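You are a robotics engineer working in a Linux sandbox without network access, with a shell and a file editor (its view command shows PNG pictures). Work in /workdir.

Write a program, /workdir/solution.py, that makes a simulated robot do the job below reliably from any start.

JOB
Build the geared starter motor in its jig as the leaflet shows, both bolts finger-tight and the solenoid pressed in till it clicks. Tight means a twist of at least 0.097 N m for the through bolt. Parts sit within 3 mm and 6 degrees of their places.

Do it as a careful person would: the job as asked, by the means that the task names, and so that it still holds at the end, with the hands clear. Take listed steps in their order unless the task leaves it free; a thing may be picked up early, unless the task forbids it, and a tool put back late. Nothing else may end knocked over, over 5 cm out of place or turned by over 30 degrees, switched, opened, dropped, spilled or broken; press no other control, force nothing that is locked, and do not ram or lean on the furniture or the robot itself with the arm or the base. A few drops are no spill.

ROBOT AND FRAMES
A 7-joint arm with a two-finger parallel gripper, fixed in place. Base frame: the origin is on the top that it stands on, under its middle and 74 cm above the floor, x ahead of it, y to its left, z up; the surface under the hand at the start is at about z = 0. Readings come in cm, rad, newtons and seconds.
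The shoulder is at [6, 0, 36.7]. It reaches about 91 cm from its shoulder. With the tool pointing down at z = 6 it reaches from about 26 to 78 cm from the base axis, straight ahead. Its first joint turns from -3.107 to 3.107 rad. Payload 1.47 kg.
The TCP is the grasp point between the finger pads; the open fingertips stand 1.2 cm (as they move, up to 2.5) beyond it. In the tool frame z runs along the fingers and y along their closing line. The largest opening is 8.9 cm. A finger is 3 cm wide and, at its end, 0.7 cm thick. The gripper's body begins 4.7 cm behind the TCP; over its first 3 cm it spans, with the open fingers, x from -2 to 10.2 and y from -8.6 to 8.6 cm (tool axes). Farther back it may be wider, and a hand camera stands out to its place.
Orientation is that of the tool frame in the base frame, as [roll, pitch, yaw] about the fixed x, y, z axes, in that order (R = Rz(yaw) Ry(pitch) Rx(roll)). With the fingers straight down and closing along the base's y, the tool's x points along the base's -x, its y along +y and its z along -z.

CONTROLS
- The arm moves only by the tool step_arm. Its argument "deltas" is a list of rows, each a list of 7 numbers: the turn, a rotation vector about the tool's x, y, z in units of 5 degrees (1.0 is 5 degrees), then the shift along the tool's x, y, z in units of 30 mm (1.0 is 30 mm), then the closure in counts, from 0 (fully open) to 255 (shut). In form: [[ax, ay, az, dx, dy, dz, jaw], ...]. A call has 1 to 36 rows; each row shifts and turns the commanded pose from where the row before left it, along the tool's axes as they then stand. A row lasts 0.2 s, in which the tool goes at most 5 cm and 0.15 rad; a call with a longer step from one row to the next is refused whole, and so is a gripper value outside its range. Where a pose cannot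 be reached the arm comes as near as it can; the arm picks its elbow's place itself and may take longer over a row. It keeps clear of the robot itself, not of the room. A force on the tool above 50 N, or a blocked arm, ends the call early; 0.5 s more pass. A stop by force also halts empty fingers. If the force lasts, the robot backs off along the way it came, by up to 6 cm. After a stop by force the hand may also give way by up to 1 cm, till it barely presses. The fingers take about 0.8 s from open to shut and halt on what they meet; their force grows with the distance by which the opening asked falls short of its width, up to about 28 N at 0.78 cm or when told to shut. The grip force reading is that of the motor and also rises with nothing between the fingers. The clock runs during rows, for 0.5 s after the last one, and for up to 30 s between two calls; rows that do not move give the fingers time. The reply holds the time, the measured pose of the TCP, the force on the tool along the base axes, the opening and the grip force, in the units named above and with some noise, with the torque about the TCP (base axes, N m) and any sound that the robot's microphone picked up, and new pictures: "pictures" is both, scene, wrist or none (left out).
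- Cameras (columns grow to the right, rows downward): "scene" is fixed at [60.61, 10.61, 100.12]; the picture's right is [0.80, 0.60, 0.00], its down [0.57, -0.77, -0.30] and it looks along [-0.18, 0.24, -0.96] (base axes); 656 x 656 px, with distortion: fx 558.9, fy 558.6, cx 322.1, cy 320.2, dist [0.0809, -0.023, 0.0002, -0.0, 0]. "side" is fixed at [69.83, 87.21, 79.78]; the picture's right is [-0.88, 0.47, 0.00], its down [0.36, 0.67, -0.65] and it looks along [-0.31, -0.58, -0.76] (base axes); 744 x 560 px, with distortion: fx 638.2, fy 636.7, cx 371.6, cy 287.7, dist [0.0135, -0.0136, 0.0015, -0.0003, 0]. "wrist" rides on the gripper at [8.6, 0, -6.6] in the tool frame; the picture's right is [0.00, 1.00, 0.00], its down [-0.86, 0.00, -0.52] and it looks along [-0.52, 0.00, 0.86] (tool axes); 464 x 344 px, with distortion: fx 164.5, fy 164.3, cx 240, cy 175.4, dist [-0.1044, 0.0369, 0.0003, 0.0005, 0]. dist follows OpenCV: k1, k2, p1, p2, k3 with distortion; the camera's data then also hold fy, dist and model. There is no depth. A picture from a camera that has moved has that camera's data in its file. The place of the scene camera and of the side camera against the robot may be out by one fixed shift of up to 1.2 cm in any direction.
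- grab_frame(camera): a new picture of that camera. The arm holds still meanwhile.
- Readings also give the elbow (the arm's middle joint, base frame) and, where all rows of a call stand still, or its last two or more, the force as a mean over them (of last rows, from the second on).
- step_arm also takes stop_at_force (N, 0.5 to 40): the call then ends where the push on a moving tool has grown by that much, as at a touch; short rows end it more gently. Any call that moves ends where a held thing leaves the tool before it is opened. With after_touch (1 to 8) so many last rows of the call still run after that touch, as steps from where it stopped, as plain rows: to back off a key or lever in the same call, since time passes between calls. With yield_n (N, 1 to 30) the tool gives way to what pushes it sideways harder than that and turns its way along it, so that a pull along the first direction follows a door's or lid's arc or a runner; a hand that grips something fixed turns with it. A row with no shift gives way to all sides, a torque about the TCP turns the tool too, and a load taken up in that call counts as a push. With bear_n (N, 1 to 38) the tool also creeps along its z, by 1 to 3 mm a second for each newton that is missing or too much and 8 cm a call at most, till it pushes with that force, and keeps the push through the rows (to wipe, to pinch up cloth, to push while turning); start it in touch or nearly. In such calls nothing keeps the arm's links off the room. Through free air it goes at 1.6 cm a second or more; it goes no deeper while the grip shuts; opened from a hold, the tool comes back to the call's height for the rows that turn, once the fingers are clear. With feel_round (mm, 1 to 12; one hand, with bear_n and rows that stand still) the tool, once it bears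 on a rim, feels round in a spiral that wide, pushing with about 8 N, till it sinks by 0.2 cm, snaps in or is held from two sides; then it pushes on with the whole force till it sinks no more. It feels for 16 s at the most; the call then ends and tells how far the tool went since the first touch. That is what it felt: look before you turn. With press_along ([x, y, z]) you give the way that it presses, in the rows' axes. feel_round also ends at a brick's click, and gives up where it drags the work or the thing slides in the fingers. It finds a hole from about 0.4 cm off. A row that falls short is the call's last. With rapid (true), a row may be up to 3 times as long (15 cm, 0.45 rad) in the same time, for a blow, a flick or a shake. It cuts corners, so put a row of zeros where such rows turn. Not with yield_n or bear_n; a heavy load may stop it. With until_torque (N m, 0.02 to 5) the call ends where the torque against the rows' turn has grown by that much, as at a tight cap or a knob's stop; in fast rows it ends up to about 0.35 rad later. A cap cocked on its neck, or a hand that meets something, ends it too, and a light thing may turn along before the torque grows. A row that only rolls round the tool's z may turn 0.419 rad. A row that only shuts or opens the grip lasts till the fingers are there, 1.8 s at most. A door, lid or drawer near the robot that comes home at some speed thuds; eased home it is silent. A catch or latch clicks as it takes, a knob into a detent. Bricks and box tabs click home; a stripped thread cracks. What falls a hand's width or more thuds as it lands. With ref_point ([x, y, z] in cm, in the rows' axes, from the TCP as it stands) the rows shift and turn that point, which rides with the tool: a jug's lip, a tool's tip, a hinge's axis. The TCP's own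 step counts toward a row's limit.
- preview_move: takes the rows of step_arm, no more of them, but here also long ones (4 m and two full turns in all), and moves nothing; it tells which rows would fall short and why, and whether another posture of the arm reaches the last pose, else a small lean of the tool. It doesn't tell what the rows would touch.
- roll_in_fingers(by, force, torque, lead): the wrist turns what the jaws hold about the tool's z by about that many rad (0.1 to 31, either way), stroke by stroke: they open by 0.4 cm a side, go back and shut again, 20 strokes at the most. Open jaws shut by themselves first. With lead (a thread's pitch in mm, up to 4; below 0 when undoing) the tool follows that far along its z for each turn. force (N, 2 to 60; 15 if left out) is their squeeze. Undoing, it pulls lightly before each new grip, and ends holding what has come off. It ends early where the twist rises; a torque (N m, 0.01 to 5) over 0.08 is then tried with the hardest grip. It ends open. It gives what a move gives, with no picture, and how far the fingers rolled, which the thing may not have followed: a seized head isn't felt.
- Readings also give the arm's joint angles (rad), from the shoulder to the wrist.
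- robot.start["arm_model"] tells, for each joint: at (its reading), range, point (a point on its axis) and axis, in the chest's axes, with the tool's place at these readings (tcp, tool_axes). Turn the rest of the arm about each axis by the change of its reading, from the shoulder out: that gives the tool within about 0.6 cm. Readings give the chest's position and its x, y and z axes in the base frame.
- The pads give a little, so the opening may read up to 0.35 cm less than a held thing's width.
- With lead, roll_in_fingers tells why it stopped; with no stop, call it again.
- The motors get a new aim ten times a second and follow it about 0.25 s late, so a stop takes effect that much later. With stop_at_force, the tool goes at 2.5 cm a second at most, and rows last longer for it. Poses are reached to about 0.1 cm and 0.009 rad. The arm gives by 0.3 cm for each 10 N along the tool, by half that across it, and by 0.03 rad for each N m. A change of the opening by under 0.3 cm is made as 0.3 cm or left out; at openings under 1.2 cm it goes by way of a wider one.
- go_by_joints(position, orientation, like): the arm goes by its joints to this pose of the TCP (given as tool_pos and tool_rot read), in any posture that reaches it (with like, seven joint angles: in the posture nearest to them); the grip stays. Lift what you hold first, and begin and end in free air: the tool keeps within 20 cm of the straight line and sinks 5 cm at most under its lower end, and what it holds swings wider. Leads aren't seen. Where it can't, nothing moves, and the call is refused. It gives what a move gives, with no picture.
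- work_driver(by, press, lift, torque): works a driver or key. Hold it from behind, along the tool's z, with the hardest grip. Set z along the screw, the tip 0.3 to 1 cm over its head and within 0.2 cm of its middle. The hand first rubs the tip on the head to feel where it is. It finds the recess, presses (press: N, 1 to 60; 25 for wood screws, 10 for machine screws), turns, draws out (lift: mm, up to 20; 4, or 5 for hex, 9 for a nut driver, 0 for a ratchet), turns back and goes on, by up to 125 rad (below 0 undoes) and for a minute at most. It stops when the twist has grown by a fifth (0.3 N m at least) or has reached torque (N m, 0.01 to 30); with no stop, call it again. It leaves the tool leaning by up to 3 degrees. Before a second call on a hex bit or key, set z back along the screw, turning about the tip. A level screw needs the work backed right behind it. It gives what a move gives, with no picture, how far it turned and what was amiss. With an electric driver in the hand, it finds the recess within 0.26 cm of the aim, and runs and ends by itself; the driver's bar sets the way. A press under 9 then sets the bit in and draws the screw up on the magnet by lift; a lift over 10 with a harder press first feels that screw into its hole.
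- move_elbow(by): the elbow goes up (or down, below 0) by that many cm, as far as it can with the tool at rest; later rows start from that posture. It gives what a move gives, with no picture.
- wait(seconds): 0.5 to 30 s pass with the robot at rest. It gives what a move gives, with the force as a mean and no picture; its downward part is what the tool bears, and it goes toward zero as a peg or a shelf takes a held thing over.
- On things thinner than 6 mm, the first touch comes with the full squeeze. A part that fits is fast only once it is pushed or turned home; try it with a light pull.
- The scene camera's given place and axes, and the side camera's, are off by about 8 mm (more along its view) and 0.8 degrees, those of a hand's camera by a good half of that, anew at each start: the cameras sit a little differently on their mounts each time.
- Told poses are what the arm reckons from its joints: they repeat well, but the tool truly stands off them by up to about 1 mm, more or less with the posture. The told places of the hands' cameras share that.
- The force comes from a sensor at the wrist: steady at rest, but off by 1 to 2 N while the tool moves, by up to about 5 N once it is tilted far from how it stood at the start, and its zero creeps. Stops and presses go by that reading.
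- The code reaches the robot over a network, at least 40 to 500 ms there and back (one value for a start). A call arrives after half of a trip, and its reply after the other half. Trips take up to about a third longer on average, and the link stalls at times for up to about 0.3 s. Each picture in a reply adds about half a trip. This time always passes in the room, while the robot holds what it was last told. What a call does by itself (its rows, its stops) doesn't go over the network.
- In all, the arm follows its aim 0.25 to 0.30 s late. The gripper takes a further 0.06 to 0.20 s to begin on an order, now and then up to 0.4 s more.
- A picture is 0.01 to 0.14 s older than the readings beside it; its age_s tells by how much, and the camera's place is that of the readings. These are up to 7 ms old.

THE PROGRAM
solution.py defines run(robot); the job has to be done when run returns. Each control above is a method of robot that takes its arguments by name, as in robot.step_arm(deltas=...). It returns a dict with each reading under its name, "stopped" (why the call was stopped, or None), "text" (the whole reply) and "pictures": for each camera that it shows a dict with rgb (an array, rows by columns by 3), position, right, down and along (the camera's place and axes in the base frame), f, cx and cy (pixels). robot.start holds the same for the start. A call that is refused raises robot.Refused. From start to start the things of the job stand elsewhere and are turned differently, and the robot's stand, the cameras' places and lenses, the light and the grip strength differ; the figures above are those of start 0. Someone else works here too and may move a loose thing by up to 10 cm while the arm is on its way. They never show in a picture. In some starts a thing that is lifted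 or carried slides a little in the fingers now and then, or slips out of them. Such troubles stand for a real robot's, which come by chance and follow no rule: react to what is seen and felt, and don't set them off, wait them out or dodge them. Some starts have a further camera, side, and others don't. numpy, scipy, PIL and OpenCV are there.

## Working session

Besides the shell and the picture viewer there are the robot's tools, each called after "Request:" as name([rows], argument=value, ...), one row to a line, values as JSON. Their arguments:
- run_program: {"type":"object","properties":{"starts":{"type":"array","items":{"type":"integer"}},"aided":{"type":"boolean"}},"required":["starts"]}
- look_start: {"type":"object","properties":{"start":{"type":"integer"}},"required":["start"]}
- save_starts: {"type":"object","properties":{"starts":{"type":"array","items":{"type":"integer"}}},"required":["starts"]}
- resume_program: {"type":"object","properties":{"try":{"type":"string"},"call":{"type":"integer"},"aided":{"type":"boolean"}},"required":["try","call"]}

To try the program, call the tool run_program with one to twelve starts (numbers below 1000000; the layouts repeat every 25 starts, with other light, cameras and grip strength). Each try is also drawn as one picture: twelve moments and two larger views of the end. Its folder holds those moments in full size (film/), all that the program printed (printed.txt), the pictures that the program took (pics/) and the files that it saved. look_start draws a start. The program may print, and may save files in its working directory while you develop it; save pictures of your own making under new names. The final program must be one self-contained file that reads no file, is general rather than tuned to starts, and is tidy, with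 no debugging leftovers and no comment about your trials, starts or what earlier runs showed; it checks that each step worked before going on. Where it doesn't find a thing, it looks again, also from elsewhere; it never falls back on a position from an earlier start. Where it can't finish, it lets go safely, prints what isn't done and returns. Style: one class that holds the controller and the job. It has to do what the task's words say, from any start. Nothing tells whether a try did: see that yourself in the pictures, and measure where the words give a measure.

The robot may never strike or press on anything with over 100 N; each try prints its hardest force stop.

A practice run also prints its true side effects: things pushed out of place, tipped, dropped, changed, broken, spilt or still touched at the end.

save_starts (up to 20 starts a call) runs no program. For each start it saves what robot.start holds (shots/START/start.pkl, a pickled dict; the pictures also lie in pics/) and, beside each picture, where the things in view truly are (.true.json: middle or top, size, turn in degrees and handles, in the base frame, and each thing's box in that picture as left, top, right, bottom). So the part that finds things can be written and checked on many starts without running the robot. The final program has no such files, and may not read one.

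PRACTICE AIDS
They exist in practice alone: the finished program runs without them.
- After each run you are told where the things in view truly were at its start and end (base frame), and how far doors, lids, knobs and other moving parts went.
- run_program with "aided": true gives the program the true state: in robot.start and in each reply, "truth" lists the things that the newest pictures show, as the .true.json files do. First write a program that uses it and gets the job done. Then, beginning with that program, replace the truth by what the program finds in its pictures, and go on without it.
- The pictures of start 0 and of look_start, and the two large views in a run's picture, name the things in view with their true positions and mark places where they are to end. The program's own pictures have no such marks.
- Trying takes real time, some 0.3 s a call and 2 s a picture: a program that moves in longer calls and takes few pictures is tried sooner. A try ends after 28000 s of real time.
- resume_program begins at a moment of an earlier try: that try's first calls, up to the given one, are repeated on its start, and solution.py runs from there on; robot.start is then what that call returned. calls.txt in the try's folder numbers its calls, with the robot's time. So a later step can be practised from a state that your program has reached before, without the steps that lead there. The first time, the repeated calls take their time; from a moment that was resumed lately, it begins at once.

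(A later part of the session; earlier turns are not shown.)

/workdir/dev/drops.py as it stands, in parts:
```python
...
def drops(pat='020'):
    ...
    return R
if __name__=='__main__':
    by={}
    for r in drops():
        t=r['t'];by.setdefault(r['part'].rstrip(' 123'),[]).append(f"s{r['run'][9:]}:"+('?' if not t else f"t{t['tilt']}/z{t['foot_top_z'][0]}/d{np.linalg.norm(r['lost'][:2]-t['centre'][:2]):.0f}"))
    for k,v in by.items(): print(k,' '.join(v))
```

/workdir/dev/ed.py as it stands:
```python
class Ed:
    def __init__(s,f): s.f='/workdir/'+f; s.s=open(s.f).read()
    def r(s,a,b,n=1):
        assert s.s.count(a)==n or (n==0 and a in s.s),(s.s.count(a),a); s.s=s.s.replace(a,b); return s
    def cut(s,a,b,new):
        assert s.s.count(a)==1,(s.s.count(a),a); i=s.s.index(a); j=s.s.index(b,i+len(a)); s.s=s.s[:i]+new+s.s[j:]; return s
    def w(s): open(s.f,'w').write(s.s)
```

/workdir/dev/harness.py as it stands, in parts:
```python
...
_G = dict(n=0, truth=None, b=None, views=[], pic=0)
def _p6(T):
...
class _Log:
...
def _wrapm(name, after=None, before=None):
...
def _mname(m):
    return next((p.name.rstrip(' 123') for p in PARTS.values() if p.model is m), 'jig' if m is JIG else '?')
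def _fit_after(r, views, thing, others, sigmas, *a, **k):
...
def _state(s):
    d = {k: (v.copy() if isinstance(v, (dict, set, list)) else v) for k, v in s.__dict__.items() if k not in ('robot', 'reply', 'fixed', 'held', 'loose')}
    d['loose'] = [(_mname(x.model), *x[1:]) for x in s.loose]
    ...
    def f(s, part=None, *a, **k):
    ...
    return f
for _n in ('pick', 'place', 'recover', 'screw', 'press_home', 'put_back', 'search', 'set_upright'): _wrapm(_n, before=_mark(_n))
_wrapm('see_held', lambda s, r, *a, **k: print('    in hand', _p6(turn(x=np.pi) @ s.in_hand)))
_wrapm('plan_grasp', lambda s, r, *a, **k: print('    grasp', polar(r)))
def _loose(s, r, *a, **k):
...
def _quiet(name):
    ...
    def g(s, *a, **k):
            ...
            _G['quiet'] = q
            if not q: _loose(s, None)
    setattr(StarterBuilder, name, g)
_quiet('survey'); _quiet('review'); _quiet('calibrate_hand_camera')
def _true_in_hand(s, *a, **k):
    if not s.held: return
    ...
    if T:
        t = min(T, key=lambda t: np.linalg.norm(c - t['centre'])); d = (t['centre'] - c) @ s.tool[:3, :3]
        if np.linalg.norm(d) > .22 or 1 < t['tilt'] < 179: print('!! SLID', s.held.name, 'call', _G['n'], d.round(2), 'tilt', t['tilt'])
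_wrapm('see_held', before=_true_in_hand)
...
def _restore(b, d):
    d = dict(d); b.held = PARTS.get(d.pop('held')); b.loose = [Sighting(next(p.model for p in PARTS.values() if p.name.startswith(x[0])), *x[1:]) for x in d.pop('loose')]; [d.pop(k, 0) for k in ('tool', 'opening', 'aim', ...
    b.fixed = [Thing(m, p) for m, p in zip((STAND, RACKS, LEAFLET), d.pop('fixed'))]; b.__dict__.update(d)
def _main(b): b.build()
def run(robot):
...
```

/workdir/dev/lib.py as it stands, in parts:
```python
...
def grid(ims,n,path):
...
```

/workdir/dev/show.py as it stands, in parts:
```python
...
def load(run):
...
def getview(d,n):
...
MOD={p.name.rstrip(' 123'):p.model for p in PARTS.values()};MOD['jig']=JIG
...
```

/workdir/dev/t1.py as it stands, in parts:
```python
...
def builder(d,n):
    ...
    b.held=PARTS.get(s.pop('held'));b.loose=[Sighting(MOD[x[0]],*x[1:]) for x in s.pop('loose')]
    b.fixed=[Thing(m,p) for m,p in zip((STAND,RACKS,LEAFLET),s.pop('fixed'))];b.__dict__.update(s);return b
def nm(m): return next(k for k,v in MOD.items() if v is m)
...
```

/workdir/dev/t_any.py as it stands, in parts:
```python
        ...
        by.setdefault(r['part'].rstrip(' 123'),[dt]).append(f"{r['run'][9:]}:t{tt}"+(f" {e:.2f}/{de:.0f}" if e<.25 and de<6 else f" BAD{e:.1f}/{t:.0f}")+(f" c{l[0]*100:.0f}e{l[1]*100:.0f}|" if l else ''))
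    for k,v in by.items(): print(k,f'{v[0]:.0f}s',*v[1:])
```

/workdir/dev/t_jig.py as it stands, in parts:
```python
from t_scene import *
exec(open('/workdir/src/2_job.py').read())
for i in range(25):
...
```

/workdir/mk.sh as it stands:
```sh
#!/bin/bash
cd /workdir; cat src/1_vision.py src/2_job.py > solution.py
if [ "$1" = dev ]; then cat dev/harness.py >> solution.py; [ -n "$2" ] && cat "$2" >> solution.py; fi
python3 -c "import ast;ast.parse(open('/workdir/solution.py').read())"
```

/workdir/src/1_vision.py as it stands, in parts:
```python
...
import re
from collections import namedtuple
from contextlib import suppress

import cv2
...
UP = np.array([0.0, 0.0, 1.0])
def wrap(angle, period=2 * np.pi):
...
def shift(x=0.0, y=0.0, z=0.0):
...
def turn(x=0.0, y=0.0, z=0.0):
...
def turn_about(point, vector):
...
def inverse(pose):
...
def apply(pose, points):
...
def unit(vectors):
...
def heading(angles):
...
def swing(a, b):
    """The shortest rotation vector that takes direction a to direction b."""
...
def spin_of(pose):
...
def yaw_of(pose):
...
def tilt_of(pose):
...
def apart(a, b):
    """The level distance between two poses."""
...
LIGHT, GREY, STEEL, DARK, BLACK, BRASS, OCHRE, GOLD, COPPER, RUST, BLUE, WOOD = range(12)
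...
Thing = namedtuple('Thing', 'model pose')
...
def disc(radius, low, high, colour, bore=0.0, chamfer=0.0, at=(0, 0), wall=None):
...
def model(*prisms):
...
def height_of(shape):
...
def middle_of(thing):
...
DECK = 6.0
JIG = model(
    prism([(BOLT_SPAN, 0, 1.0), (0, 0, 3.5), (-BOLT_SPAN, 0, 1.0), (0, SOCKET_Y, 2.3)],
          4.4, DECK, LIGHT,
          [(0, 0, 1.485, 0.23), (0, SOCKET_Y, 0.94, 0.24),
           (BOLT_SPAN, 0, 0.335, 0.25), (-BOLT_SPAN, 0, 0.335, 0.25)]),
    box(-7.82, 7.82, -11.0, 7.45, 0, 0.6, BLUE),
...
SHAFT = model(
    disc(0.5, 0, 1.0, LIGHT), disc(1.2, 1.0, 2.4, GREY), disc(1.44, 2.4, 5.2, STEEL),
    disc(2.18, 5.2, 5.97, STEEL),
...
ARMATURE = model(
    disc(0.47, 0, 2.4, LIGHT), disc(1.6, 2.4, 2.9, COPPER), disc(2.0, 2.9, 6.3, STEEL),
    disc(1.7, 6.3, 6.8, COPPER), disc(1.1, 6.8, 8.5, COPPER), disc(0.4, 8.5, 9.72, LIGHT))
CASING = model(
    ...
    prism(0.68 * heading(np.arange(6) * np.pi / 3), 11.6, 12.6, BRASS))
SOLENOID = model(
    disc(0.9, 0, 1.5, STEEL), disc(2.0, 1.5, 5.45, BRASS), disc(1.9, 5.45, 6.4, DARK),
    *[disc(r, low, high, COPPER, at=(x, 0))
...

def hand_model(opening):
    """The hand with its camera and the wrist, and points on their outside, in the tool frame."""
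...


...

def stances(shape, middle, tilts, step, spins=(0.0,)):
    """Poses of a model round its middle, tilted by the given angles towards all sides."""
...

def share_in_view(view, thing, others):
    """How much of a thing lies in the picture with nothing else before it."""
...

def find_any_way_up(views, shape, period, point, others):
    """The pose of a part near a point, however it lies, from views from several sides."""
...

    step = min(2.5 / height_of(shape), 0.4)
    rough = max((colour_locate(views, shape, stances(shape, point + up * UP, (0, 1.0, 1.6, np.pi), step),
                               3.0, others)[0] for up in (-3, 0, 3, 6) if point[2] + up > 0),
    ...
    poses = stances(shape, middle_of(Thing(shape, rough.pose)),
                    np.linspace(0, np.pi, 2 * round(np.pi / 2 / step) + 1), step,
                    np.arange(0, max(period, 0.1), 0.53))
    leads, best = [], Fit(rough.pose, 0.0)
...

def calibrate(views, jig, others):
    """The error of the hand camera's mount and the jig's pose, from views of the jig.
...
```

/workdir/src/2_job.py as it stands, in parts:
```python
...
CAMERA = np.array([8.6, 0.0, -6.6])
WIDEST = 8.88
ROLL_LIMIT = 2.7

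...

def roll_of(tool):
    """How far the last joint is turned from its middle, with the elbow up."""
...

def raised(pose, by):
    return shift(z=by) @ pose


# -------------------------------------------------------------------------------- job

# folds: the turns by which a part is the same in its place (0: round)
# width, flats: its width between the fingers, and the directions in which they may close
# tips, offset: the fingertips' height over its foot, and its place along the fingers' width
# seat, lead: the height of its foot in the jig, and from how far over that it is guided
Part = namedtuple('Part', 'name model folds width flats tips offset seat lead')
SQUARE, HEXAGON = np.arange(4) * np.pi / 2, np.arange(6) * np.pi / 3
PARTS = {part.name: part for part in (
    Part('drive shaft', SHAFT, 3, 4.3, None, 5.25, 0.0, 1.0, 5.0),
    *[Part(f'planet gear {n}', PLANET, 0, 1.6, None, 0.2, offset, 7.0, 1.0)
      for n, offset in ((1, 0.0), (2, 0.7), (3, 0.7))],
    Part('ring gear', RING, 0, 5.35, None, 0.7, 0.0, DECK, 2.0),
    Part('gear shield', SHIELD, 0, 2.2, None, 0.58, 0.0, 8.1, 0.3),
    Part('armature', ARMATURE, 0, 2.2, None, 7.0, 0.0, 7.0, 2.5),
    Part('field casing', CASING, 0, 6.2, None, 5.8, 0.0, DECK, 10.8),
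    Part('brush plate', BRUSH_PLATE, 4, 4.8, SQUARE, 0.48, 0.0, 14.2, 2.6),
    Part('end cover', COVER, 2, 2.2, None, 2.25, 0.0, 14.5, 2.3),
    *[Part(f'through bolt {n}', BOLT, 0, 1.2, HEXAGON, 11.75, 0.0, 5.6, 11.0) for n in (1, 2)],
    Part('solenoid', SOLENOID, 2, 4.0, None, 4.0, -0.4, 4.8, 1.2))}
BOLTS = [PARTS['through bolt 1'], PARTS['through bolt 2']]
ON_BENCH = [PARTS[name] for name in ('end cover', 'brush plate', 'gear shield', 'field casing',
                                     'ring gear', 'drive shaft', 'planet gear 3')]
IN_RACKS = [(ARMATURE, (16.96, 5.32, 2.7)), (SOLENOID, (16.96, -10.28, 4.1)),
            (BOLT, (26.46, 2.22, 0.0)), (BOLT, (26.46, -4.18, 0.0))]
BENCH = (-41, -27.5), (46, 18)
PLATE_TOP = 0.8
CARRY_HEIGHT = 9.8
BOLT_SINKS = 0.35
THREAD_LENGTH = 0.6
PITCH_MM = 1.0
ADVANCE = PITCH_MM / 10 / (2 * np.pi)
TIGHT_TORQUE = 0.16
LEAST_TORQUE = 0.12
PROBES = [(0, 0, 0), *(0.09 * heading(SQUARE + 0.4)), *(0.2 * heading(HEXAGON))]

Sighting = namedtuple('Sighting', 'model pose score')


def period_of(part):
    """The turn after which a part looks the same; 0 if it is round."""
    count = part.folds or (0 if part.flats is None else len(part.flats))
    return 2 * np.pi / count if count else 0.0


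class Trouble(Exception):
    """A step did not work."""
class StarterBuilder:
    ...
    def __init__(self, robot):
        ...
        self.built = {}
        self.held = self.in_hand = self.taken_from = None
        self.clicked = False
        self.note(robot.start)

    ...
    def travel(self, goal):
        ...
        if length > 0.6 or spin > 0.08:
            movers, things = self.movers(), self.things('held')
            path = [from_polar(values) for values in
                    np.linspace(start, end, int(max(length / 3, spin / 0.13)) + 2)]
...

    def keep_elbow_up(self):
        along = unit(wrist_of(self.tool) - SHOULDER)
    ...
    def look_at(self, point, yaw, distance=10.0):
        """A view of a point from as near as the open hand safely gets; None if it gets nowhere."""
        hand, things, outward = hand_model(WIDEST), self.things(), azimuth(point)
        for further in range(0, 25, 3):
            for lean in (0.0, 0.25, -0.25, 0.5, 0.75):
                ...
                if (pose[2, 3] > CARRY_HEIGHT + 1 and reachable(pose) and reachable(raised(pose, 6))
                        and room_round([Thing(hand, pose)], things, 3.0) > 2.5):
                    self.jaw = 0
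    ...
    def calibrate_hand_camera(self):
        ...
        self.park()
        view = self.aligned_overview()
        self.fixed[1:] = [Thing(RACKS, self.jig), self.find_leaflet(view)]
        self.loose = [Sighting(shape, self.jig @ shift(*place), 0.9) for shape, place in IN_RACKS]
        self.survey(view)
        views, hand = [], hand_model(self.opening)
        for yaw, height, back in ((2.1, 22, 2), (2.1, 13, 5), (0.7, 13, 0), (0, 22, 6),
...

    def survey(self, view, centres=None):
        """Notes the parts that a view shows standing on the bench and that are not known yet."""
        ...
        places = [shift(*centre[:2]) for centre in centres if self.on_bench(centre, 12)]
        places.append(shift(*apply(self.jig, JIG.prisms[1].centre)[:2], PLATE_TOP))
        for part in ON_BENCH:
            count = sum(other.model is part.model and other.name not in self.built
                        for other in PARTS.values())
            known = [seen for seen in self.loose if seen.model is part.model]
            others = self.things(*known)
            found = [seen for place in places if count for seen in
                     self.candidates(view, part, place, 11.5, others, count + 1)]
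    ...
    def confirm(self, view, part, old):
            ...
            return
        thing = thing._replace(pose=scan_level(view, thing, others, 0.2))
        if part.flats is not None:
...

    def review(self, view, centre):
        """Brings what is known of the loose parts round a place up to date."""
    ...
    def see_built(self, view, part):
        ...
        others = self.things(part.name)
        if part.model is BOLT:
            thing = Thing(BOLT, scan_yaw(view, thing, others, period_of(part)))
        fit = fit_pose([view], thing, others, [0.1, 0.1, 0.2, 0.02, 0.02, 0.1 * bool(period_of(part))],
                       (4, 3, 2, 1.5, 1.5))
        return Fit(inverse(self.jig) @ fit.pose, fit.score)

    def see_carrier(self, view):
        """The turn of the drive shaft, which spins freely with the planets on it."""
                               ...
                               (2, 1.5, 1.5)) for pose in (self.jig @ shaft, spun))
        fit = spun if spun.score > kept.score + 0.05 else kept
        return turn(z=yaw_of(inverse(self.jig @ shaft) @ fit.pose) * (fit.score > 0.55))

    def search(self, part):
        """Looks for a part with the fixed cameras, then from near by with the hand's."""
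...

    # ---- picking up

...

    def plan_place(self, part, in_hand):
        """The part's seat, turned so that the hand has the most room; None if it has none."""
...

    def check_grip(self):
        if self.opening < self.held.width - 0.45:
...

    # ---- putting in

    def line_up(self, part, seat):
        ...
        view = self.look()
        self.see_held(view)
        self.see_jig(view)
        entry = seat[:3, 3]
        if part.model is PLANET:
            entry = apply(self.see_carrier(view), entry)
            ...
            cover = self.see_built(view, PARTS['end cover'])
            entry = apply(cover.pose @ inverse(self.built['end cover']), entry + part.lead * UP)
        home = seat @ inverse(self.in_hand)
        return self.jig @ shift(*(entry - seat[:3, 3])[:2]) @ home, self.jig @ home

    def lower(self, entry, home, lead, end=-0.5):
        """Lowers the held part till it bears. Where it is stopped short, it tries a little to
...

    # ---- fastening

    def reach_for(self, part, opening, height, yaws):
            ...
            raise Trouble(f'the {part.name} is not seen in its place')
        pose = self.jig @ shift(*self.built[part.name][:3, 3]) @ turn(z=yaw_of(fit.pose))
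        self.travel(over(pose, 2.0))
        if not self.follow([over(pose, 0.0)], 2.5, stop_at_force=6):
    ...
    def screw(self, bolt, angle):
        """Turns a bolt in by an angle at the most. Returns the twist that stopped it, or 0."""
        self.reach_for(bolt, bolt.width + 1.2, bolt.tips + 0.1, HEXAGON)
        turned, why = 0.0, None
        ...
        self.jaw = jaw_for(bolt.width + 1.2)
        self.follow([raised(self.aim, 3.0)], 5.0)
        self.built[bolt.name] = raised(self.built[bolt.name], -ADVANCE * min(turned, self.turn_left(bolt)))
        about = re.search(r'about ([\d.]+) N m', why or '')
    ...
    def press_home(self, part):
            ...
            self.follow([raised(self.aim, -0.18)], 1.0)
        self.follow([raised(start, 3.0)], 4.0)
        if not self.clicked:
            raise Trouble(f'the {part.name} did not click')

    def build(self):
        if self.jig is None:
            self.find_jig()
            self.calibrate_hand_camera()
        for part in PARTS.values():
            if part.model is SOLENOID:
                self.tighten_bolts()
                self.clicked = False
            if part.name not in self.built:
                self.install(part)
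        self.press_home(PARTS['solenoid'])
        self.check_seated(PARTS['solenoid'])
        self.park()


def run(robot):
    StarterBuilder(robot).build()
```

View /workdir/dev/a.png

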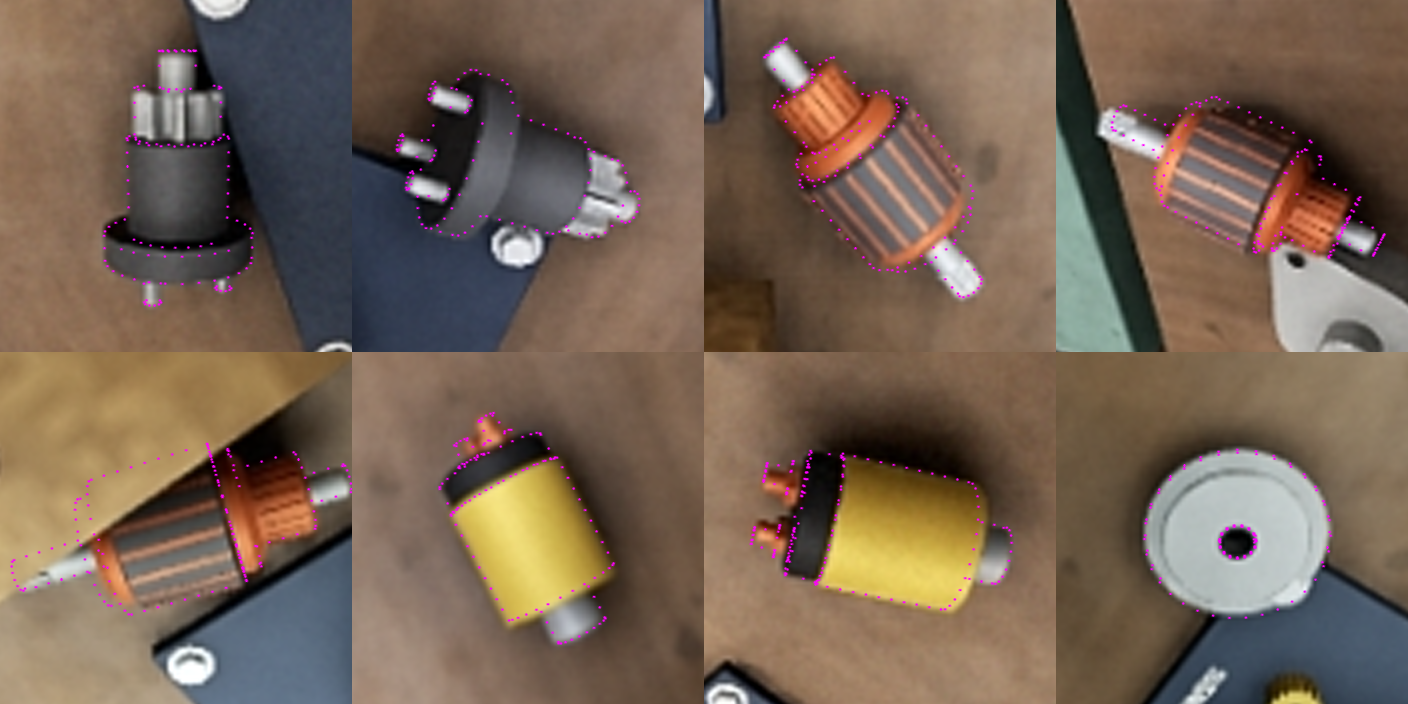

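```bash
cd /workdir && PYTHONPATH=dev python3 - <<'E'
from ed import Ed
e=Ed('src/1_vision.py')
e.r("disc(2.0, 2.9, 6.3, STEEL)","disc(2.0, 2.9, 6.3, GREY)").r("disc(0.9, 0, 1.5, STEEL)","disc(0.9, 0, 1.5, GREY)")
e.cut('def stances(','def share_in_view(','''def angle_step(shape):
    """The turn that makes about as much of a difference to any model."""
    return min(2.5 / height_of(shape), 0.4)


def stances(shape, middle, tilts, spins=(0.0,)):
    """Poses of a model round its middle, tilted by the given angles towards all sides."""
    poses = []
    for tilt in tilts:
        count = max(round(2 * np.pi * np.sin(tilt) / angle_step(shape)), 1)
        poses += [shift(*middle) @ turn(z=2 * np.pi * i / count) @ turn(y=tilt) @ turn(z=spin)
                  @ shift(z=-height_of(shape) / 2) for i in range(count) for spin in spins]
    return poses


def traces(view, shape, centres, known, supports, earlier=None):
    """Points round the centres where the view has the colours of a part, the likeliest first.
    Known things are left out, and so is all that has not changed since an earlier picture."""
    mask = np.ones(view.image.shape[:2], np.float32)
    if earlier is not None:
        now, then = (cv2.GaussianBlur(image, (0, 0), 1) + 30 for image in (view.image, earlier))
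        mask *= np.abs(np.log(now / then)).max(-1) > 0.1
    for thing in known:
        cv2.fillConvexPoly(mask, cv2.convexHull(np.int32(project(view, points_of([thing])) + 0.5)), 0)
    view, eye = view._replace(maps=[mask * colour for colour in view.maps]), view.pose[:3, 3]
    fits = [fit for centre in centres for fit in
            colour_search(view, shape, stances(shape, centre + UP, (0, 1.5, np.pi)), 11.5, count=2)]
    points = []
    for fit in sorted(fits, key=lambda fit: -fit.score):
        sight = middle_of(Thing(shape, fit.pose)) - eye
        depth = min(cast(supports, eye, unit(sight[None]))[0][0] - 1, np.linalg.norm(sight))
        point = eye + depth * unit(sight)
        if fit.score > 0.15 and all(np.linalg.norm(point - other) > 4 for other in points):
            points.append(point); LAST.append(fit.score)
    return points


''')
e.r("step = min(2.5 / height_of(shape), 0.4)\n    rough","step = angle_step(shape)\n    rough")
e.r("(0, 1.0, 1.6, np.pi), step),","(0, 1.0, 1.6, np.pi)),").r("+ 1), step,\n","+ 1),\n")
e.w()
E
cd dev; cat > t_tr.py <<'E'
from t1 import *
from drops import drops
cv2.setNumThreads(1)
from multiprocessing import Pool
def job(r):
    d=load(r['run']);ks=[k for k in d['pics'] if not d['pics'][k]['wrist']];b=builder(d,r['scene']);P=PARTS[r['part']];c=np.array(r['t']['centre'])
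    v=getview(d,r['scene']);v0=getview(d,ks[2]);v=v._replace(pose=b.jig@inverse(b.spot_jig(v0,[b.jig],5))@v.pose);prev=getview(d,ks[ks.index(r['scene'])-1]).image
    cs=[b.jig[:3,3]+(x,y,0) for x in range(-66,67,22) for y in range(-66,67,22)];cs=[x for x in cs if b.on_bench(x,15)]
    known=[Thing(*s[:2]) for s in b.loose]+[b.fixed[0],b.fixed[2]];sup=[Thing(JIG,b.jig),b.fixed[1]];o=[];t=time.time()
    for vv,cc,e in ((v,cs,prev),(v,cs,None))+(((getview(d,r['views'][0]),[c*(1,1,0)+(3,3,0)],None),) if r['views'] else ()):
        LAST.clear();T=traces(vv,P.model,cc,known,sup,e);k=[i for i,p in enumerate(T) if np.linalg.norm((p-c)[:2])<3.2]
        o.append(f"{k[0]}:{LAST[k[0]]*100:.0f}" if k else '--')
    return r,o,time.time()-t
if __name__=='__main__':
    R=[r for r in drops() if r['t'] and r['t']['centre'][2]>0];by={}
    for r,o,dt in Pool(2).map(job,R,1): by.setdefault(r['part'].rstrip(' 123'),[dt]).append(f"s{r['run'][9:]} "+' '.join(o)+'|')
    for k,v in by.items(): print(k,f'{v[0]:.0f}s',*v[1:])
E
OMP_NUM_THREADS=1 OPENBLAS_NUM_THREADS=1 timeout 570 python3 t_tr.py
```

```text
multiprocessing.pool.RemoteTraceback: 
"""
Traceback (most recent call last):
  File "/workdir/dev/t_tr.py", line 11, in job
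    LAST.clear();T=traces(vv,P.model,cc,known,sup,e);k=[i for i,p in enumerate(T) if np.linalg.norm((p-c)[:2])<3.2]
                   ~~~~~~^^^^^^^^^^^^^^^^^^^^^^^^^^^
  File "<string>", line 461, in traces
ValueError: operands could not be broadcast together with shapes (656,656,3) (560,744,3) 
"""

The above exception was the direct cause of the following exception:

Traceback (most recent call last):
  File "/workdir/dev/t_tr.py", line 16, in <module>
    for r,o,dt in Pool(2).map(job,R,1): by.setdefault(r['part'].rstrip(' 123'),[dt]).append(f"s{r['run'][9:]} "+' '.join(o)+'|')
                  ~~~~~~~~~~~^^^^^^^^^
ValueError: operands could not be broadcast together with shapes (656,656,3) (560,744,3) 
```

```bash
cd /workdir/dev; sed -i "s/ks=\[k for k in d\['pics'\] if not d\['pics'\]\[k\]\['wrist'\]\]/ks=[k for k in d['pics'] if d['pics'][k]['focal'][0]==d['pics'][r['scene']]['focal'][0]]/" t_tr.py; OMP_NUM_THREADS=1 OPENBLAS_NUM_THREADS=1 timeout 570 python3 t_tr.py 2>&1 | tail -12
```

```text
drive shaft 2s s10 0:62 0:63 0:66| s13 0:68 0:65 0:81| s3 0:21 0:74 0:56| s5 0:70 0:69 0:60| s6 0:73 0:73 0:71| s7 0:59 2:58 --| s9 0:61 0:57 0:65|
planet gear 1s s10 0:88 0:88 0:85| s10 0:86 1:86 1:72| s10 0:90 0:90 0:90| s13 0:92 0:92 0:87| s13 0:37 8:37 1:40| s13 0:86 1:87 0:90| s3 0:91 0:91 0:70| s3 0:89 1:89 1:70| s3 0:93 0:93 0:92| s4 0:53 0:90 --| s4 0:89 1:89 0:83| s4 0:91 0:91 0:84| s5 0:89 0:89 0:78| s5 0:78 0:91 0:91| s5 0:90 1:90 0:88| s6 0:90 0:91 0:86| s6 0:90 0:92 1:90| s7 0:93 0:93 0:93| s7 0:91 1:91 0:78|
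ring gear 1s s10 0:71 0:73 0:75| s13 0:80 0:81 0:83| s3 0:50 -- --| s4 0:43 2:70 0:63| s5 0:83 0:85 0:63| s6 1:50 -- --| s7 0:86 0:87 0:81| s9 0:76 0:79 0:83|
gear shield 1s s10 0:83 0:93 0:93| s13 0:70 -- --| s3 0:93 0:92 0:93| s4 0:74 0:81 0:85| s5 0:93 0:93 0:92| s6 0:93 0:93 0:92| s7 0:88 0:93 0:92|
armature 2s s10 -- 0:66 0:59| s13 0:44 0:44 1:46| s3 0:65 0:66 0:59| s4 0:55 0:55 0:55| s5 0:61 0:61 0:56| s6 0:63 0:58 0:52| s7 0:62 0:64 0:61| s9 0:60 0:61 0:55|
field casing 3s s10 0:77 0:77 0:72| s13 0:73 0:73 0:62| s3 0:49 0:66 --| s4 0:82 0:65 0:63| s6 0:64 0:62 0:64| s7 0:74 0:73 0:70| s9 0:58 0:60 0:57|
brush plate 1s s10 0:66 0:68 0:58| s13 0:56 0:56 0:61| s3 -- 0:67 0:54| s4 0:67 0:67 0:66| s5 0:52 0:52 0:44| s6 0:85 0:90 0:86| s7 0:48 0:52 0:51| s9 0:65 0:68 0:67|
through bolt 2s s10 0:53 2:53 --| s10 0:58 0:58 0:62| s13 0:73 0:74 0:82| s3 0:78 0:77 0:69| s3 1:73 1:73 0:81| s4 0:70 0:68 0:69| s4 -- 1:58 0:55| s5 0:78 0:72 0:73| s7 0:83 0:83 0:67| s9 0:54 0:54 0:55| s9 1:32 0:58 1:46|
solenoid 2s s10 0:79 0:79 0:82| s13 0:59 0:59 0:55| s4 0:78 0:78 0:69| s5 0:62 4:61 1:49| s6 -- 7:46 0:54| s7 2:32 6:49 0:51| s9 0:57 2:57 0:72|
end cover 1s s13 0:68 3:69 0:62| s3 0:71 3:71 0:71| s4 0:63 1:72 0:69| s5 0:48 1:70 0:80| s6 -- -- --| s7 0:76 3:71 0:76| s9 0:76 0:76 0:79|
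```

```bash
cd /workdir/dev
cat > t_tip.py <<'E'
from t1 import *
ims=[]
for run in ('019_start11','019_start18','019_start2','019_start10','019_start13','019_start14','019_start15','019_start16','019_start17'):
    d=load(run+'/')
    ks=[k for k,p in d['pics'].items() if (p['state']['held'] or '').startswith('through')]
    for k in ks[:3]:
        v=getview(d,k);b=builder(d,k);pose=b.tool@b.in_hand;piv=apply(pose,12.1*UP);rim=pose[:3,3]+.27*b.tool[:3,0]
        A=np.arange(-.3,.3,.002);P=np.array([apply(turn_about(piv,a*b.tool[:3,1]),rim) for a in A])
        G=P[None]+np.linspace(-.8,.8,66)[:,None,None]*b.tool[:3,1];px=project(v,G)
        im=np.ascontiguousarray(sample(v.image,px,cv2.INTER_CUBIC).clip(0,255).astype(np.uint8)[:,:,::-1]);g=np.zeros((66,300,3),np.uint8)
        for y,c in((sample(v.image,px[33:34])[0,:,2]/255,(255,128,0)),(sample(v.maps[OCHRE],px[33:34])[0],(0,255,255))):
            cv2.polylines(g,[np.c_[np.arange(300),64-62*y].astype(np.int32)],False,c)
        im=np.vstack([im,g]);im[::4,150]=(255,0,255);ims.append(lab(im,f'{run[9:]}#{k}'))
grid(ims,5,'a.png')
E
python3 t_tip.py
```

```text
Traceback (most recent call last):
  File "/workdir/dev/t_tip.py", line 4, in <module>
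    d=load(run+'/')
  File "/workdir/dev/show.py", line 6, in load
    return pickle.load(open(glob.glob(f'/workdir/runs/{run}*/dbg.pkl')[0],'rb'))
                            ~~~~~~~~~~~~~~~~~~~~~~~~~~~~~~~~~~~~~~~~~~^^^
IndexError: list index out of range
```

View /workdir/dev/a.png

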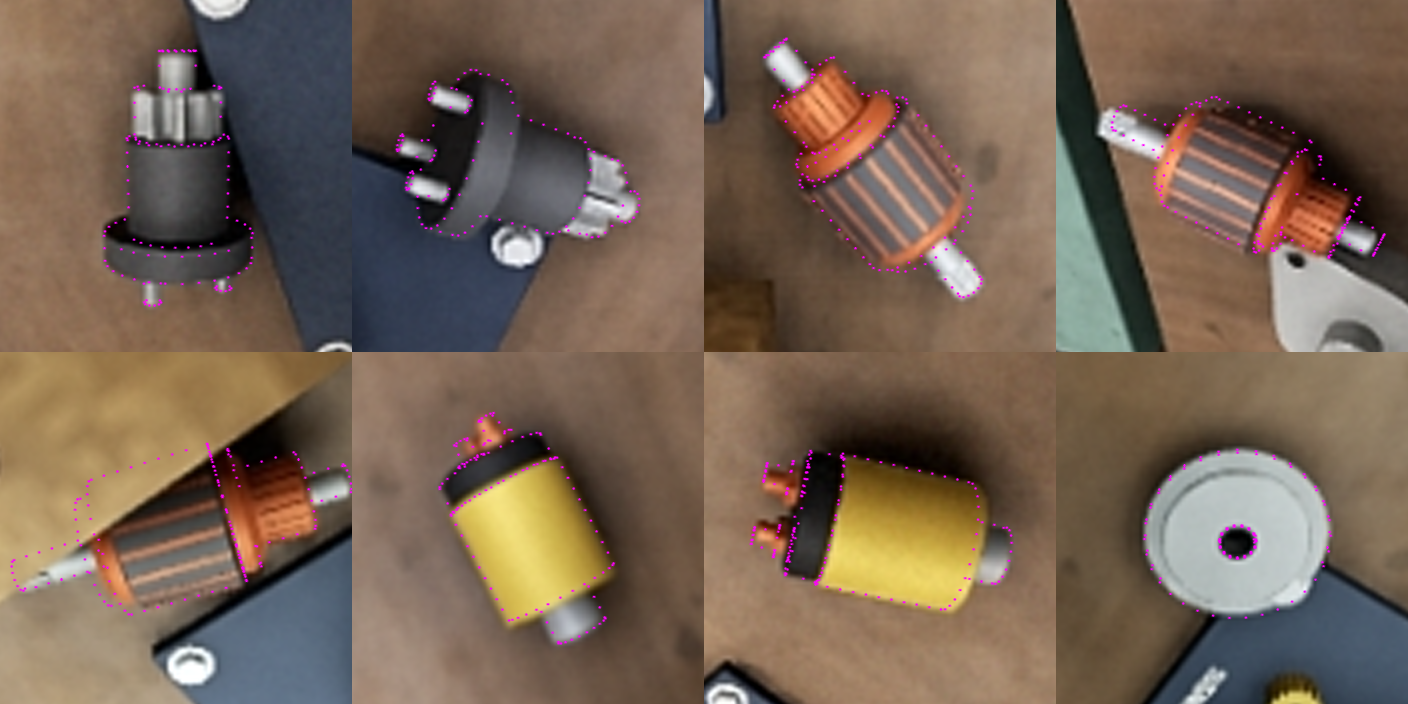

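```bash
cd /workdir/dev; sed -i "s#glob.glob(f'/workdir/runs/{run}\*/dbg.pkl')\[0\]#min(glob.glob(f'/workdir/runs/{run}*/dbg.pkl'),key=len)#" show.py; sed -i "s#run+'/'#run#" t_tip.py; python3 t_tip.py && echo ok
```

```text
ok
```

View /workdir/dev/a.png

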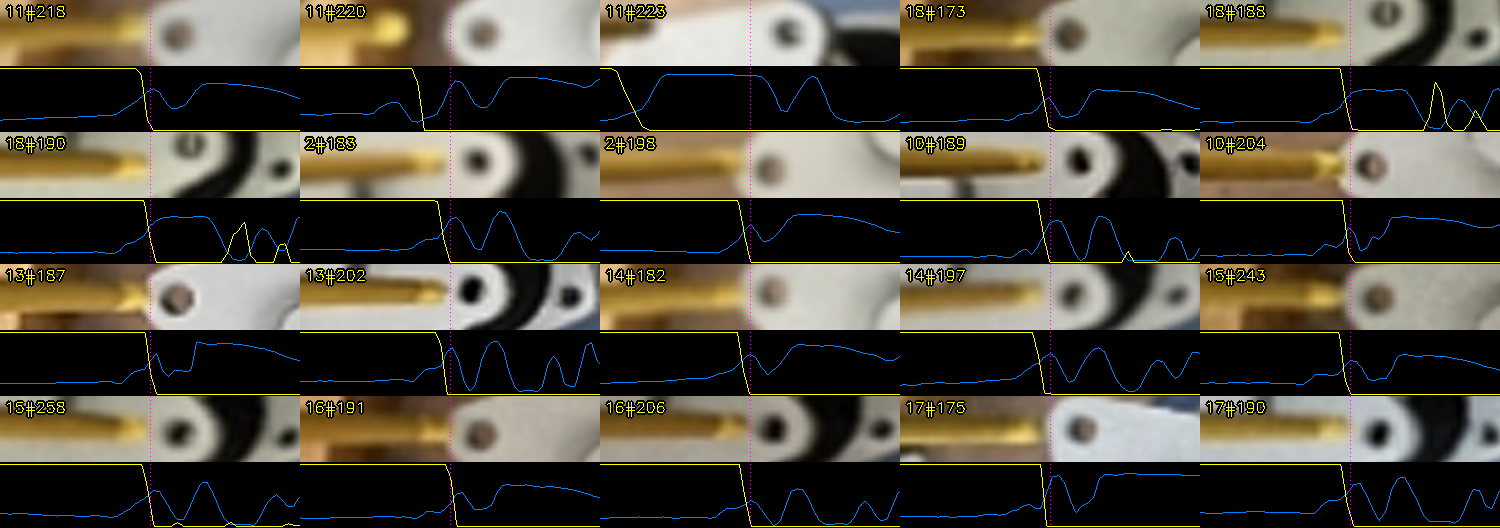

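```bash
cd /workdir/dev; cat > t_tip2.py <<'E'
from t1 import *
O=[]
for run in ('019_start11','019_start18','019_start2','019_start10','019_start13','019_start14','019_start15','019_start16','019_start17'):
    d=load(run)
    for k in [k for k,p in d['pics'].items() if (p['state']['held'] or '').startswith('through')][:3]:
        v=getview(d,k);b=builder(d,k);pose=b.tool@b.in_hand;piv=apply(pose,12.1*UP);rim=pose[:3,3]
        A=np.arange(-.4,.4,.002);px=project(v,np.array([apply(turn_about(piv,a*b.tool[:3,1]),rim) for a in A]))[None]
        O.append([12.1*A[np.argmax(sample(v.maps[m],px)[0]<t)] for m,t in((OCHRE,.5),(GOLD,.3),(GOLD,.5))])
print(np.array(O).T)
E
python3 t_tip2.py
```

```text
[[ 0.15 -0.44 -2.61  0.12  0.15  0.24  0.1   0.12  0.12  0.17  0.24  0.12  0.1   0.02  0.12  0.24  0.34  0.15  0.15  0.17]
 [ 0.05 -0.51 -2.83  0.05  0.1   0.19  0.02  0.05  0.07  0.17  0.22  0.05  0.02 -0.07  0.07  0.17  0.27  0.1   0.1   0.1 ]
 [-0.02 -0.58 -3.44 -0.02  0.02  0.12 -0.05 -0.02  0.02  0.1   0.17 -0.02 -0.07 -0.22  0.    0.07  0.22  0.02  0.02  0.02]]
```

```bash
cd /workdir && PYTHONPATH=dev python3 - <<'E'
from ed import Ed
e=Ed('src/1_vision.py')
e.r("SOLENOID = model(","BOLT_HEAD = model(*BOLT.prisms[1:])\nSOLENOID = model(")
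e.r("def hand_model(opening):","@lru_cache(64)\ndef hand_model(opening):")
e.r("from collections import namedtuple\nfrom contextlib import suppress\n","from collections import Counter, namedtuple\nfrom contextlib import suppress\nfrom functools import lru_cache\n")
e.r('''    Known things are left out, and so is all that has not changed since an earlier picture."""''','''    It leaves out what is known, given as sets of points, and what is as in an earlier picture."""''')
e.r('''    for thing in known:
        cv2.fillConvexPoly(mask, cv2.convexHull(np.int32(project(view, points_of([thing])) + 0.5)), 0)''','''    for points in known:
        cv2.fillConvexPoly(mask, cv2.convexHull(np.int32(project(view, points) + 0.5)), 0)''')
e.r("points.append(point); LAST.append(fit.score)","points.append(point)")
e.cut("def find_any_way_up(","def calibrate(",'''def find_any_way_up(views, shape, period, point, guesses, others):
    """The pose of a part near a point, however it lies, from views from several sides;
    None if it is not there. The guesses are tried by their edges alone."""
    def refined(fit):
        for step in angle_step(shape) * np.array([0.5, 0.3, 0.15]):
            middle, angles = middle_of(Thing(shape, fit.pose)), (0, -step, step)
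            poses = [turn_about(middle, fit.pose[:3, :3] @ vector) @ fit.pose
                     for vector in itertools.product(angles, angles, angles if period else [0])]
            fit = colour_locate(views, shape, poses, 0.8, others)[0]
        return fit

    rough = max((colour_locate(views, shape, stances(shape, point + up * UP, (0, 1.0, 1.6, np.pi)),
                               3.0, others)[0] for up in (-3, 0, 3, 6) if point[2] + up > 0),
                key=lambda fit: fit.score)
    tilts = np.linspace(0, np.pi, 2 * round(np.pi / 2 / angle_step(shape)) + 1)
    poses = stances(shape, middle_of(Thing(shape, rough.pose)), tilts, np.arange(0, max(period, 0.1), 0.53))
    leads = []
    for fit in colour_locate(views, shape, poses, 2.0, others):
        if len(leads) < 5 and all(fit.pose[:3, 2] @ lead.pose[:3, 2] < 0.85 for lead in leads):
            leads.append(fit)
    leads = [refined(lead) for lead in leads]
    for pose, view in itertools.product(guesses, views):
        pose = scan_level(view, Thing(shape, pose), others, 2.2)
        leads.append(Fit(scan_yaw(view, Thing(shape, pose), others, period) if period else pose, 0.36))
    best = Fit(None, 0.2)
    for lead in leads:
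        fit = fit_pose(views, Thing(shape, lead.pose), others, [0.4, 0.4, 0.4, 0.2, 0.2, 0.2],
                       (4, 3, 3, 2, 1.5, 1.5))
        if fit.score > 0.45 and fit.score * lead.score > best.score:
            best = Fit(fit.pose, fit.score * lead.score)
    return best.pose


''')
e.w()

e=Ed('src/2_job.py')
e.r('''def roll_of(tool):''','''def forearm_of(tool):
    """Points along the forearm from the wrist on, with the elbow up."""
    inward = apply(turn(*swing(-UP, tool[:3, 2])), -heading(azimuth(tool[:3, 3])))
    wrist = apply(tool, -24.7 * UP) + 7.6 * inward
    back, span = unit(SHOULDER - wrist), np.linalg.norm(SHOULDER - wrist)
    angle = np.arccos(min((span ** 2 + FOREARM ** 2 - UPPER_ARM ** 2) / (2 * span * FOREARM), 1))
    return wrist + np.outer(np.arange(0, 25, 6), apply(turn(*angle * unit(np.cross(back, UP))), back))


def roll_of(tool):''')
e.r("WIDEST = 8.88\n","UPPER_ARM, FOREARM, ARM_RADIUS = 29.8, 35.1, 6.0\nWIDEST = 8.88\n")
e.cut('''def raised(pose, by):''','''BOLTS = [''','''def raised(pose, by):
    return shift(z=by) @ pose


def backed_off(tool, by):
    """The tool moved as nearly straight up as it goes with the fingers sliding along a part."""
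    return shift(*by * unit(UP - tool[2, 1] * tool[:3, 1])) @ tool


def room_over_bench(hand, tool):
    """The hand's gap to the bench; the fingertips may come far nearer than the rest."""
    heights = apply(tool, hand.points)[:, 2]
    return min(10 * heights.min() - 0.5, heights[hand.points[:, 2] < -2.5].min() - 0.5)


def room_for(hand, tool, things, limit):
    """The least gap round the hand and the forearm in a pose of the tool, up to a limit."""
    room = room_over_bench(hand, tool)
    if room < 0:
        return room
    forearm, furniture = forearm_of(tool), [thing for thing in things if thing.model is not STAND]
    return min(room, room_round([Thing(hand, tool)], things, limit), forearm[0, 2] - ARM_RADIUS,
               clearance(forearm, furniture, limit + ARM_RADIUS) - ARM_RADIUS)


# -------------------------------------------------------------------------------- job

# folds: the turns by which a part is the same in its place (0: round)
# width, flats: its width between the fingers, and the directions in which they may close
# tips, offset: the fingertips' height over its foot, and its place along the fingers' width
# seat, lead: the height of its foot in the jig, and from how far over that it is guided
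Part = namedtuple('Part', 'name model folds width flats tips offset seat lead fallen')
# For a part that has fallen over:
# waist, ends: a grip across it (height, width) and one along it (height, width, depth)
# tilt, rights: the tilt at which it lies, and the tilt from which it comes to stand by itself
# slides: from how far over its seat it slides in by itself
Fallen = namedtuple('Fallen', 'waist ends tilt rights slides')
SQUARE, HEXAGON, ROUND = (np.arange(n) * 2 * np.pi / n for n in (4, 6, 24))
PARTS = {part.name: part for part in (
    Part('drive shaft', SHAFT, 3, 4.3, None, 5.25, 0.0, 1.0, 5.0,
         Fallen((5.6, 4.3), (5.6, 0.75, -1.7), 1.31, 0.0, 2.0)),
    *[Part(f'planet gear {n}', PLANET, 0, 1.6, None, 0.2, offset, 7.0, 1.0,
           Fallen((0.5, 1.6), (0.5, 1.0, 0.45), np.pi / 2, 0.7, 0.0))
      for n, offset in ((1, 0.0), (2, 0.7), (3, 0.7))],
    Part('ring gear', RING, 0, 5.35, None, 0.7, 0.0, DECK, 2.0,
         Fallen((1.2, 5.35), (1.2, 2.4, -1.2), np.pi / 2, 0.8, 0.0)),
    Part('gear shield', SHIELD, 0, 2.2, None, 0.58, 0.0, 8.1, 0.3,
         Fallen((0.28, 5.35), None, np.pi, 1.4, 0.0)),
    Part('armature', ARMATURE, 0, 2.2, None, 7.0, 0.0, 7.0, 2.5,
         Fallen((5.0, 4.0), (4.6, 4.4, -1.2), np.pi / 2, 0.0, 0.0)),
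    Part('field casing', CASING, 0, 6.2, None, 5.8, 0.0, DECK, 10.8,
         Fallen((4.5, 6.2), (4.1, 8.2, -1.8), np.pi / 2, 0.3, 0.0)),
    Part('brush plate', BRUSH_PLATE, 4, 4.8, SQUARE, 0.48, 0.0, 14.2, 2.6,
         Fallen((0.15, 6.15), None, np.pi, 1.37, 0.0)),
    Part('end cover', COVER, 2, 2.2, None, 2.25, 0.0, 14.5, 2.3,
         Fallen((0.9, 6.2), None, np.pi, 1.3, 0.0)),
    *[Part(f'through bolt {n}', BOLT, 0, 1.2, HEXAGON, 11.75, 0.0, 5.6, 11.0,
           Fallen((9.7, 0.6), (12.03, 1.15, -0.38), 1.53, 0.0, 6.0)) for n in (1, 2)],
    Part('solenoid', SOLENOID, 2, 4.0, None, 4.0, -0.4, 4.8, 1.2,
         Fallen((3.8, 4.0), (3.95, 4.9, -1.05), np.pi / 2, 0.06, 0.0)))}
''')
e.r("PROBES = [(0, 0, 0), *(0.09 * heading(SQUARE + 0.4)), *(0.2 * heading(HEXAGON))]",
    "PROBES = [*(0.09 * heading(SQUARE + 0.4)), *(0.2 * heading(HEXAGON)), *(0.37 * heading(ROUND[1::3]))]")
e.cut("Sighting = namedtuple(","def period_of(",'''Sighting = namedtuple('Sighting', 'model pose score')
# tool: the tool's pose in the part's frame; pivot: the height on the part that is pinched
Grip = namedtuple('Grip', 'tool width opening pivot usual cost')
# short: how far over that pose the part is let go
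Goal = namedtuple('Goal', 'pose short')


''')
e.r('''class Trouble(Exception):''','''def lie_of(part, pose):
    """How far a part is tilted from standing; the gears stand either way up."""
    tilt = tilt_of(pose)
    return min(tilt, np.pi - tilt) if part.model is PLANET or part.model is RING else tilt


def in_seat(part, seat, pose):
    """Whether a part is in its seat. A bolt only has to stand in the cover: turning draws it in."""
    error = inverse(seat) @ pose
    if part.model is BOLT:
        x, y, z = apply(error, part.lead * UP) - part.lead * UP
        return np.hypot(x, y) < 0.4 and -0.35 < z < 0.7 and tilt_of(error) < 0.13
    off = np.linalg.norm(middle_of(Thing(part.model, pose)) - middle_of(Thing(part.model, seat)))
    spin = wrap(yaw_of(error), period_of(part)) if part.folds else 0.0
    return off < 0.3 and lie_of(part, error) < 0.08 and abs(spin) < 0.08


def usual_grips(part):
    """The grips from over a part that stands. Leaning fingers take it with their lower corner."""
    yaws = SQUARE[1::2] if part.model is SOLENOID else ROUND if part.flats is None else part.flats
    for degrees in (0, 6, 12, 18, 24, 30, 35, 40, 45, 50):
        for lean in {np.radians(degrees), -np.radians(degrees)}:
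            along = part.offset if degrees < 10 else -np.sign(lean) * min(1.35, 0.9 + degrees / 80)
            height = part.tips + abs(np.sin(lean)) * (1.5 + np.sign(lean) * along)
            for yaw in yaws:
                tool = pointing_down(height * UP, yaw, lean) @ shift(-along, 0, -fingertip(part.width))
                yield Grip(tool, part.width, part.width + 1.6, part.tips + 0.4, True, 3 * abs(lean))


def other_grips(part, pose):
    """The grips across a part's waist and on its ends, from all sides that face up.
    The cheapest share the lean evenly between taking the part and holding it upright."""
    up, (waist, ends, *_) = pose[2, :3], part.fallen
    level = np.arctan2(up[1], up[0])
    pads = [(0, 1.2), (0, 0.75), (0.7, 0.8), (0, 0.4), (1.1, 0.45), (1.3, 0.25)]
    ways = [(turn(z=yaw), *waist, pads) for yaw in (SQUARE[::2] if part.model is COVER else level + ROUND)]
    if ends:
        ways += [(turn(z=level) @ turn(x=angle), *ends[:2], [(0, ends[2]), (0.9, ends[2])])
                 for angle in SQUARE[1::2]]
    for (frame, height, width, places), lean in itertools.product(ways, np.arange(64) * np.pi / 32):
        centred = shift(z=height) @ frame @ pointing_down((0, 0, 0), 0, lean)
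        x, y, z = up @ centred[:3, :3]
        if z > -0.48 or abs(y) > 0.45:
            continue
        cost = np.arccos(min(-z, 1)) ** 2 + lie_of(part, centred @ turn(x=np.pi)) ** 2 + 2 * abs(y)
        for (rank, (along, depth)), spare in itertools.product(enumerate(places), (1.6, 0.8)):
            tool = centred @ shift(np.copysign(along, x), 0, depth - fingertip(width))
            yield Grip(tool, width, min(width + spare, WIDEST), height, False, cost + rank / 5 + 3 - spare)


class Trouble(Exception):''')
e.r('''        self.held = self.in_hand = self.taken_from = None
''','''        self.hints = []
        self.first_pictures = {}
        self.held = self.hold = self.in_hand = self.taken_from = None
''')
e.r("movers, things = self.movers(), self.things('held')\n","movers, things = self.movers(), self.things('held') + self.hints\n")
e.r('''    def keep_elbow_up(self):''','''    def rise(self, by):
        goal = raised(self.aim, by)
        if not any(self.follow([raised(self.aim, 0.5), goal], 5.0) for _ in range(3)):
            raise Trouble('the hand does not come up')

    def keep_elbow_up(self):''')
e.r('''        hand, things, outward = hand_model(WIDEST), self.things(), azimuth(point)
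''','''        hand, things, outward = hand_model(WIDEST), self.things() + self.hints, azimuth(point)
''')
e.r("and room_round([Thing(hand, pose)], things, 3.0) > 2.5):","and room_for(hand, pose, things, 3.0) > 2.5):")
e.r('''        view = self.aligned_overview()
        self.fixed[1:]''','''        self.first_pictures = {camera: self.overview(camera).image
                               for camera in self.robot.start['pictures'] if camera != 'wrist'}
        view = self.aligned_overview()
        self.fixed[1:]''')
e.cut("    def survey(self, view, centres=None):","        places.append(",'''    def bench_centres(self):
        """The centres of squares of 22 cm that cover the bench."""
        line = range(-66, 67, 22)
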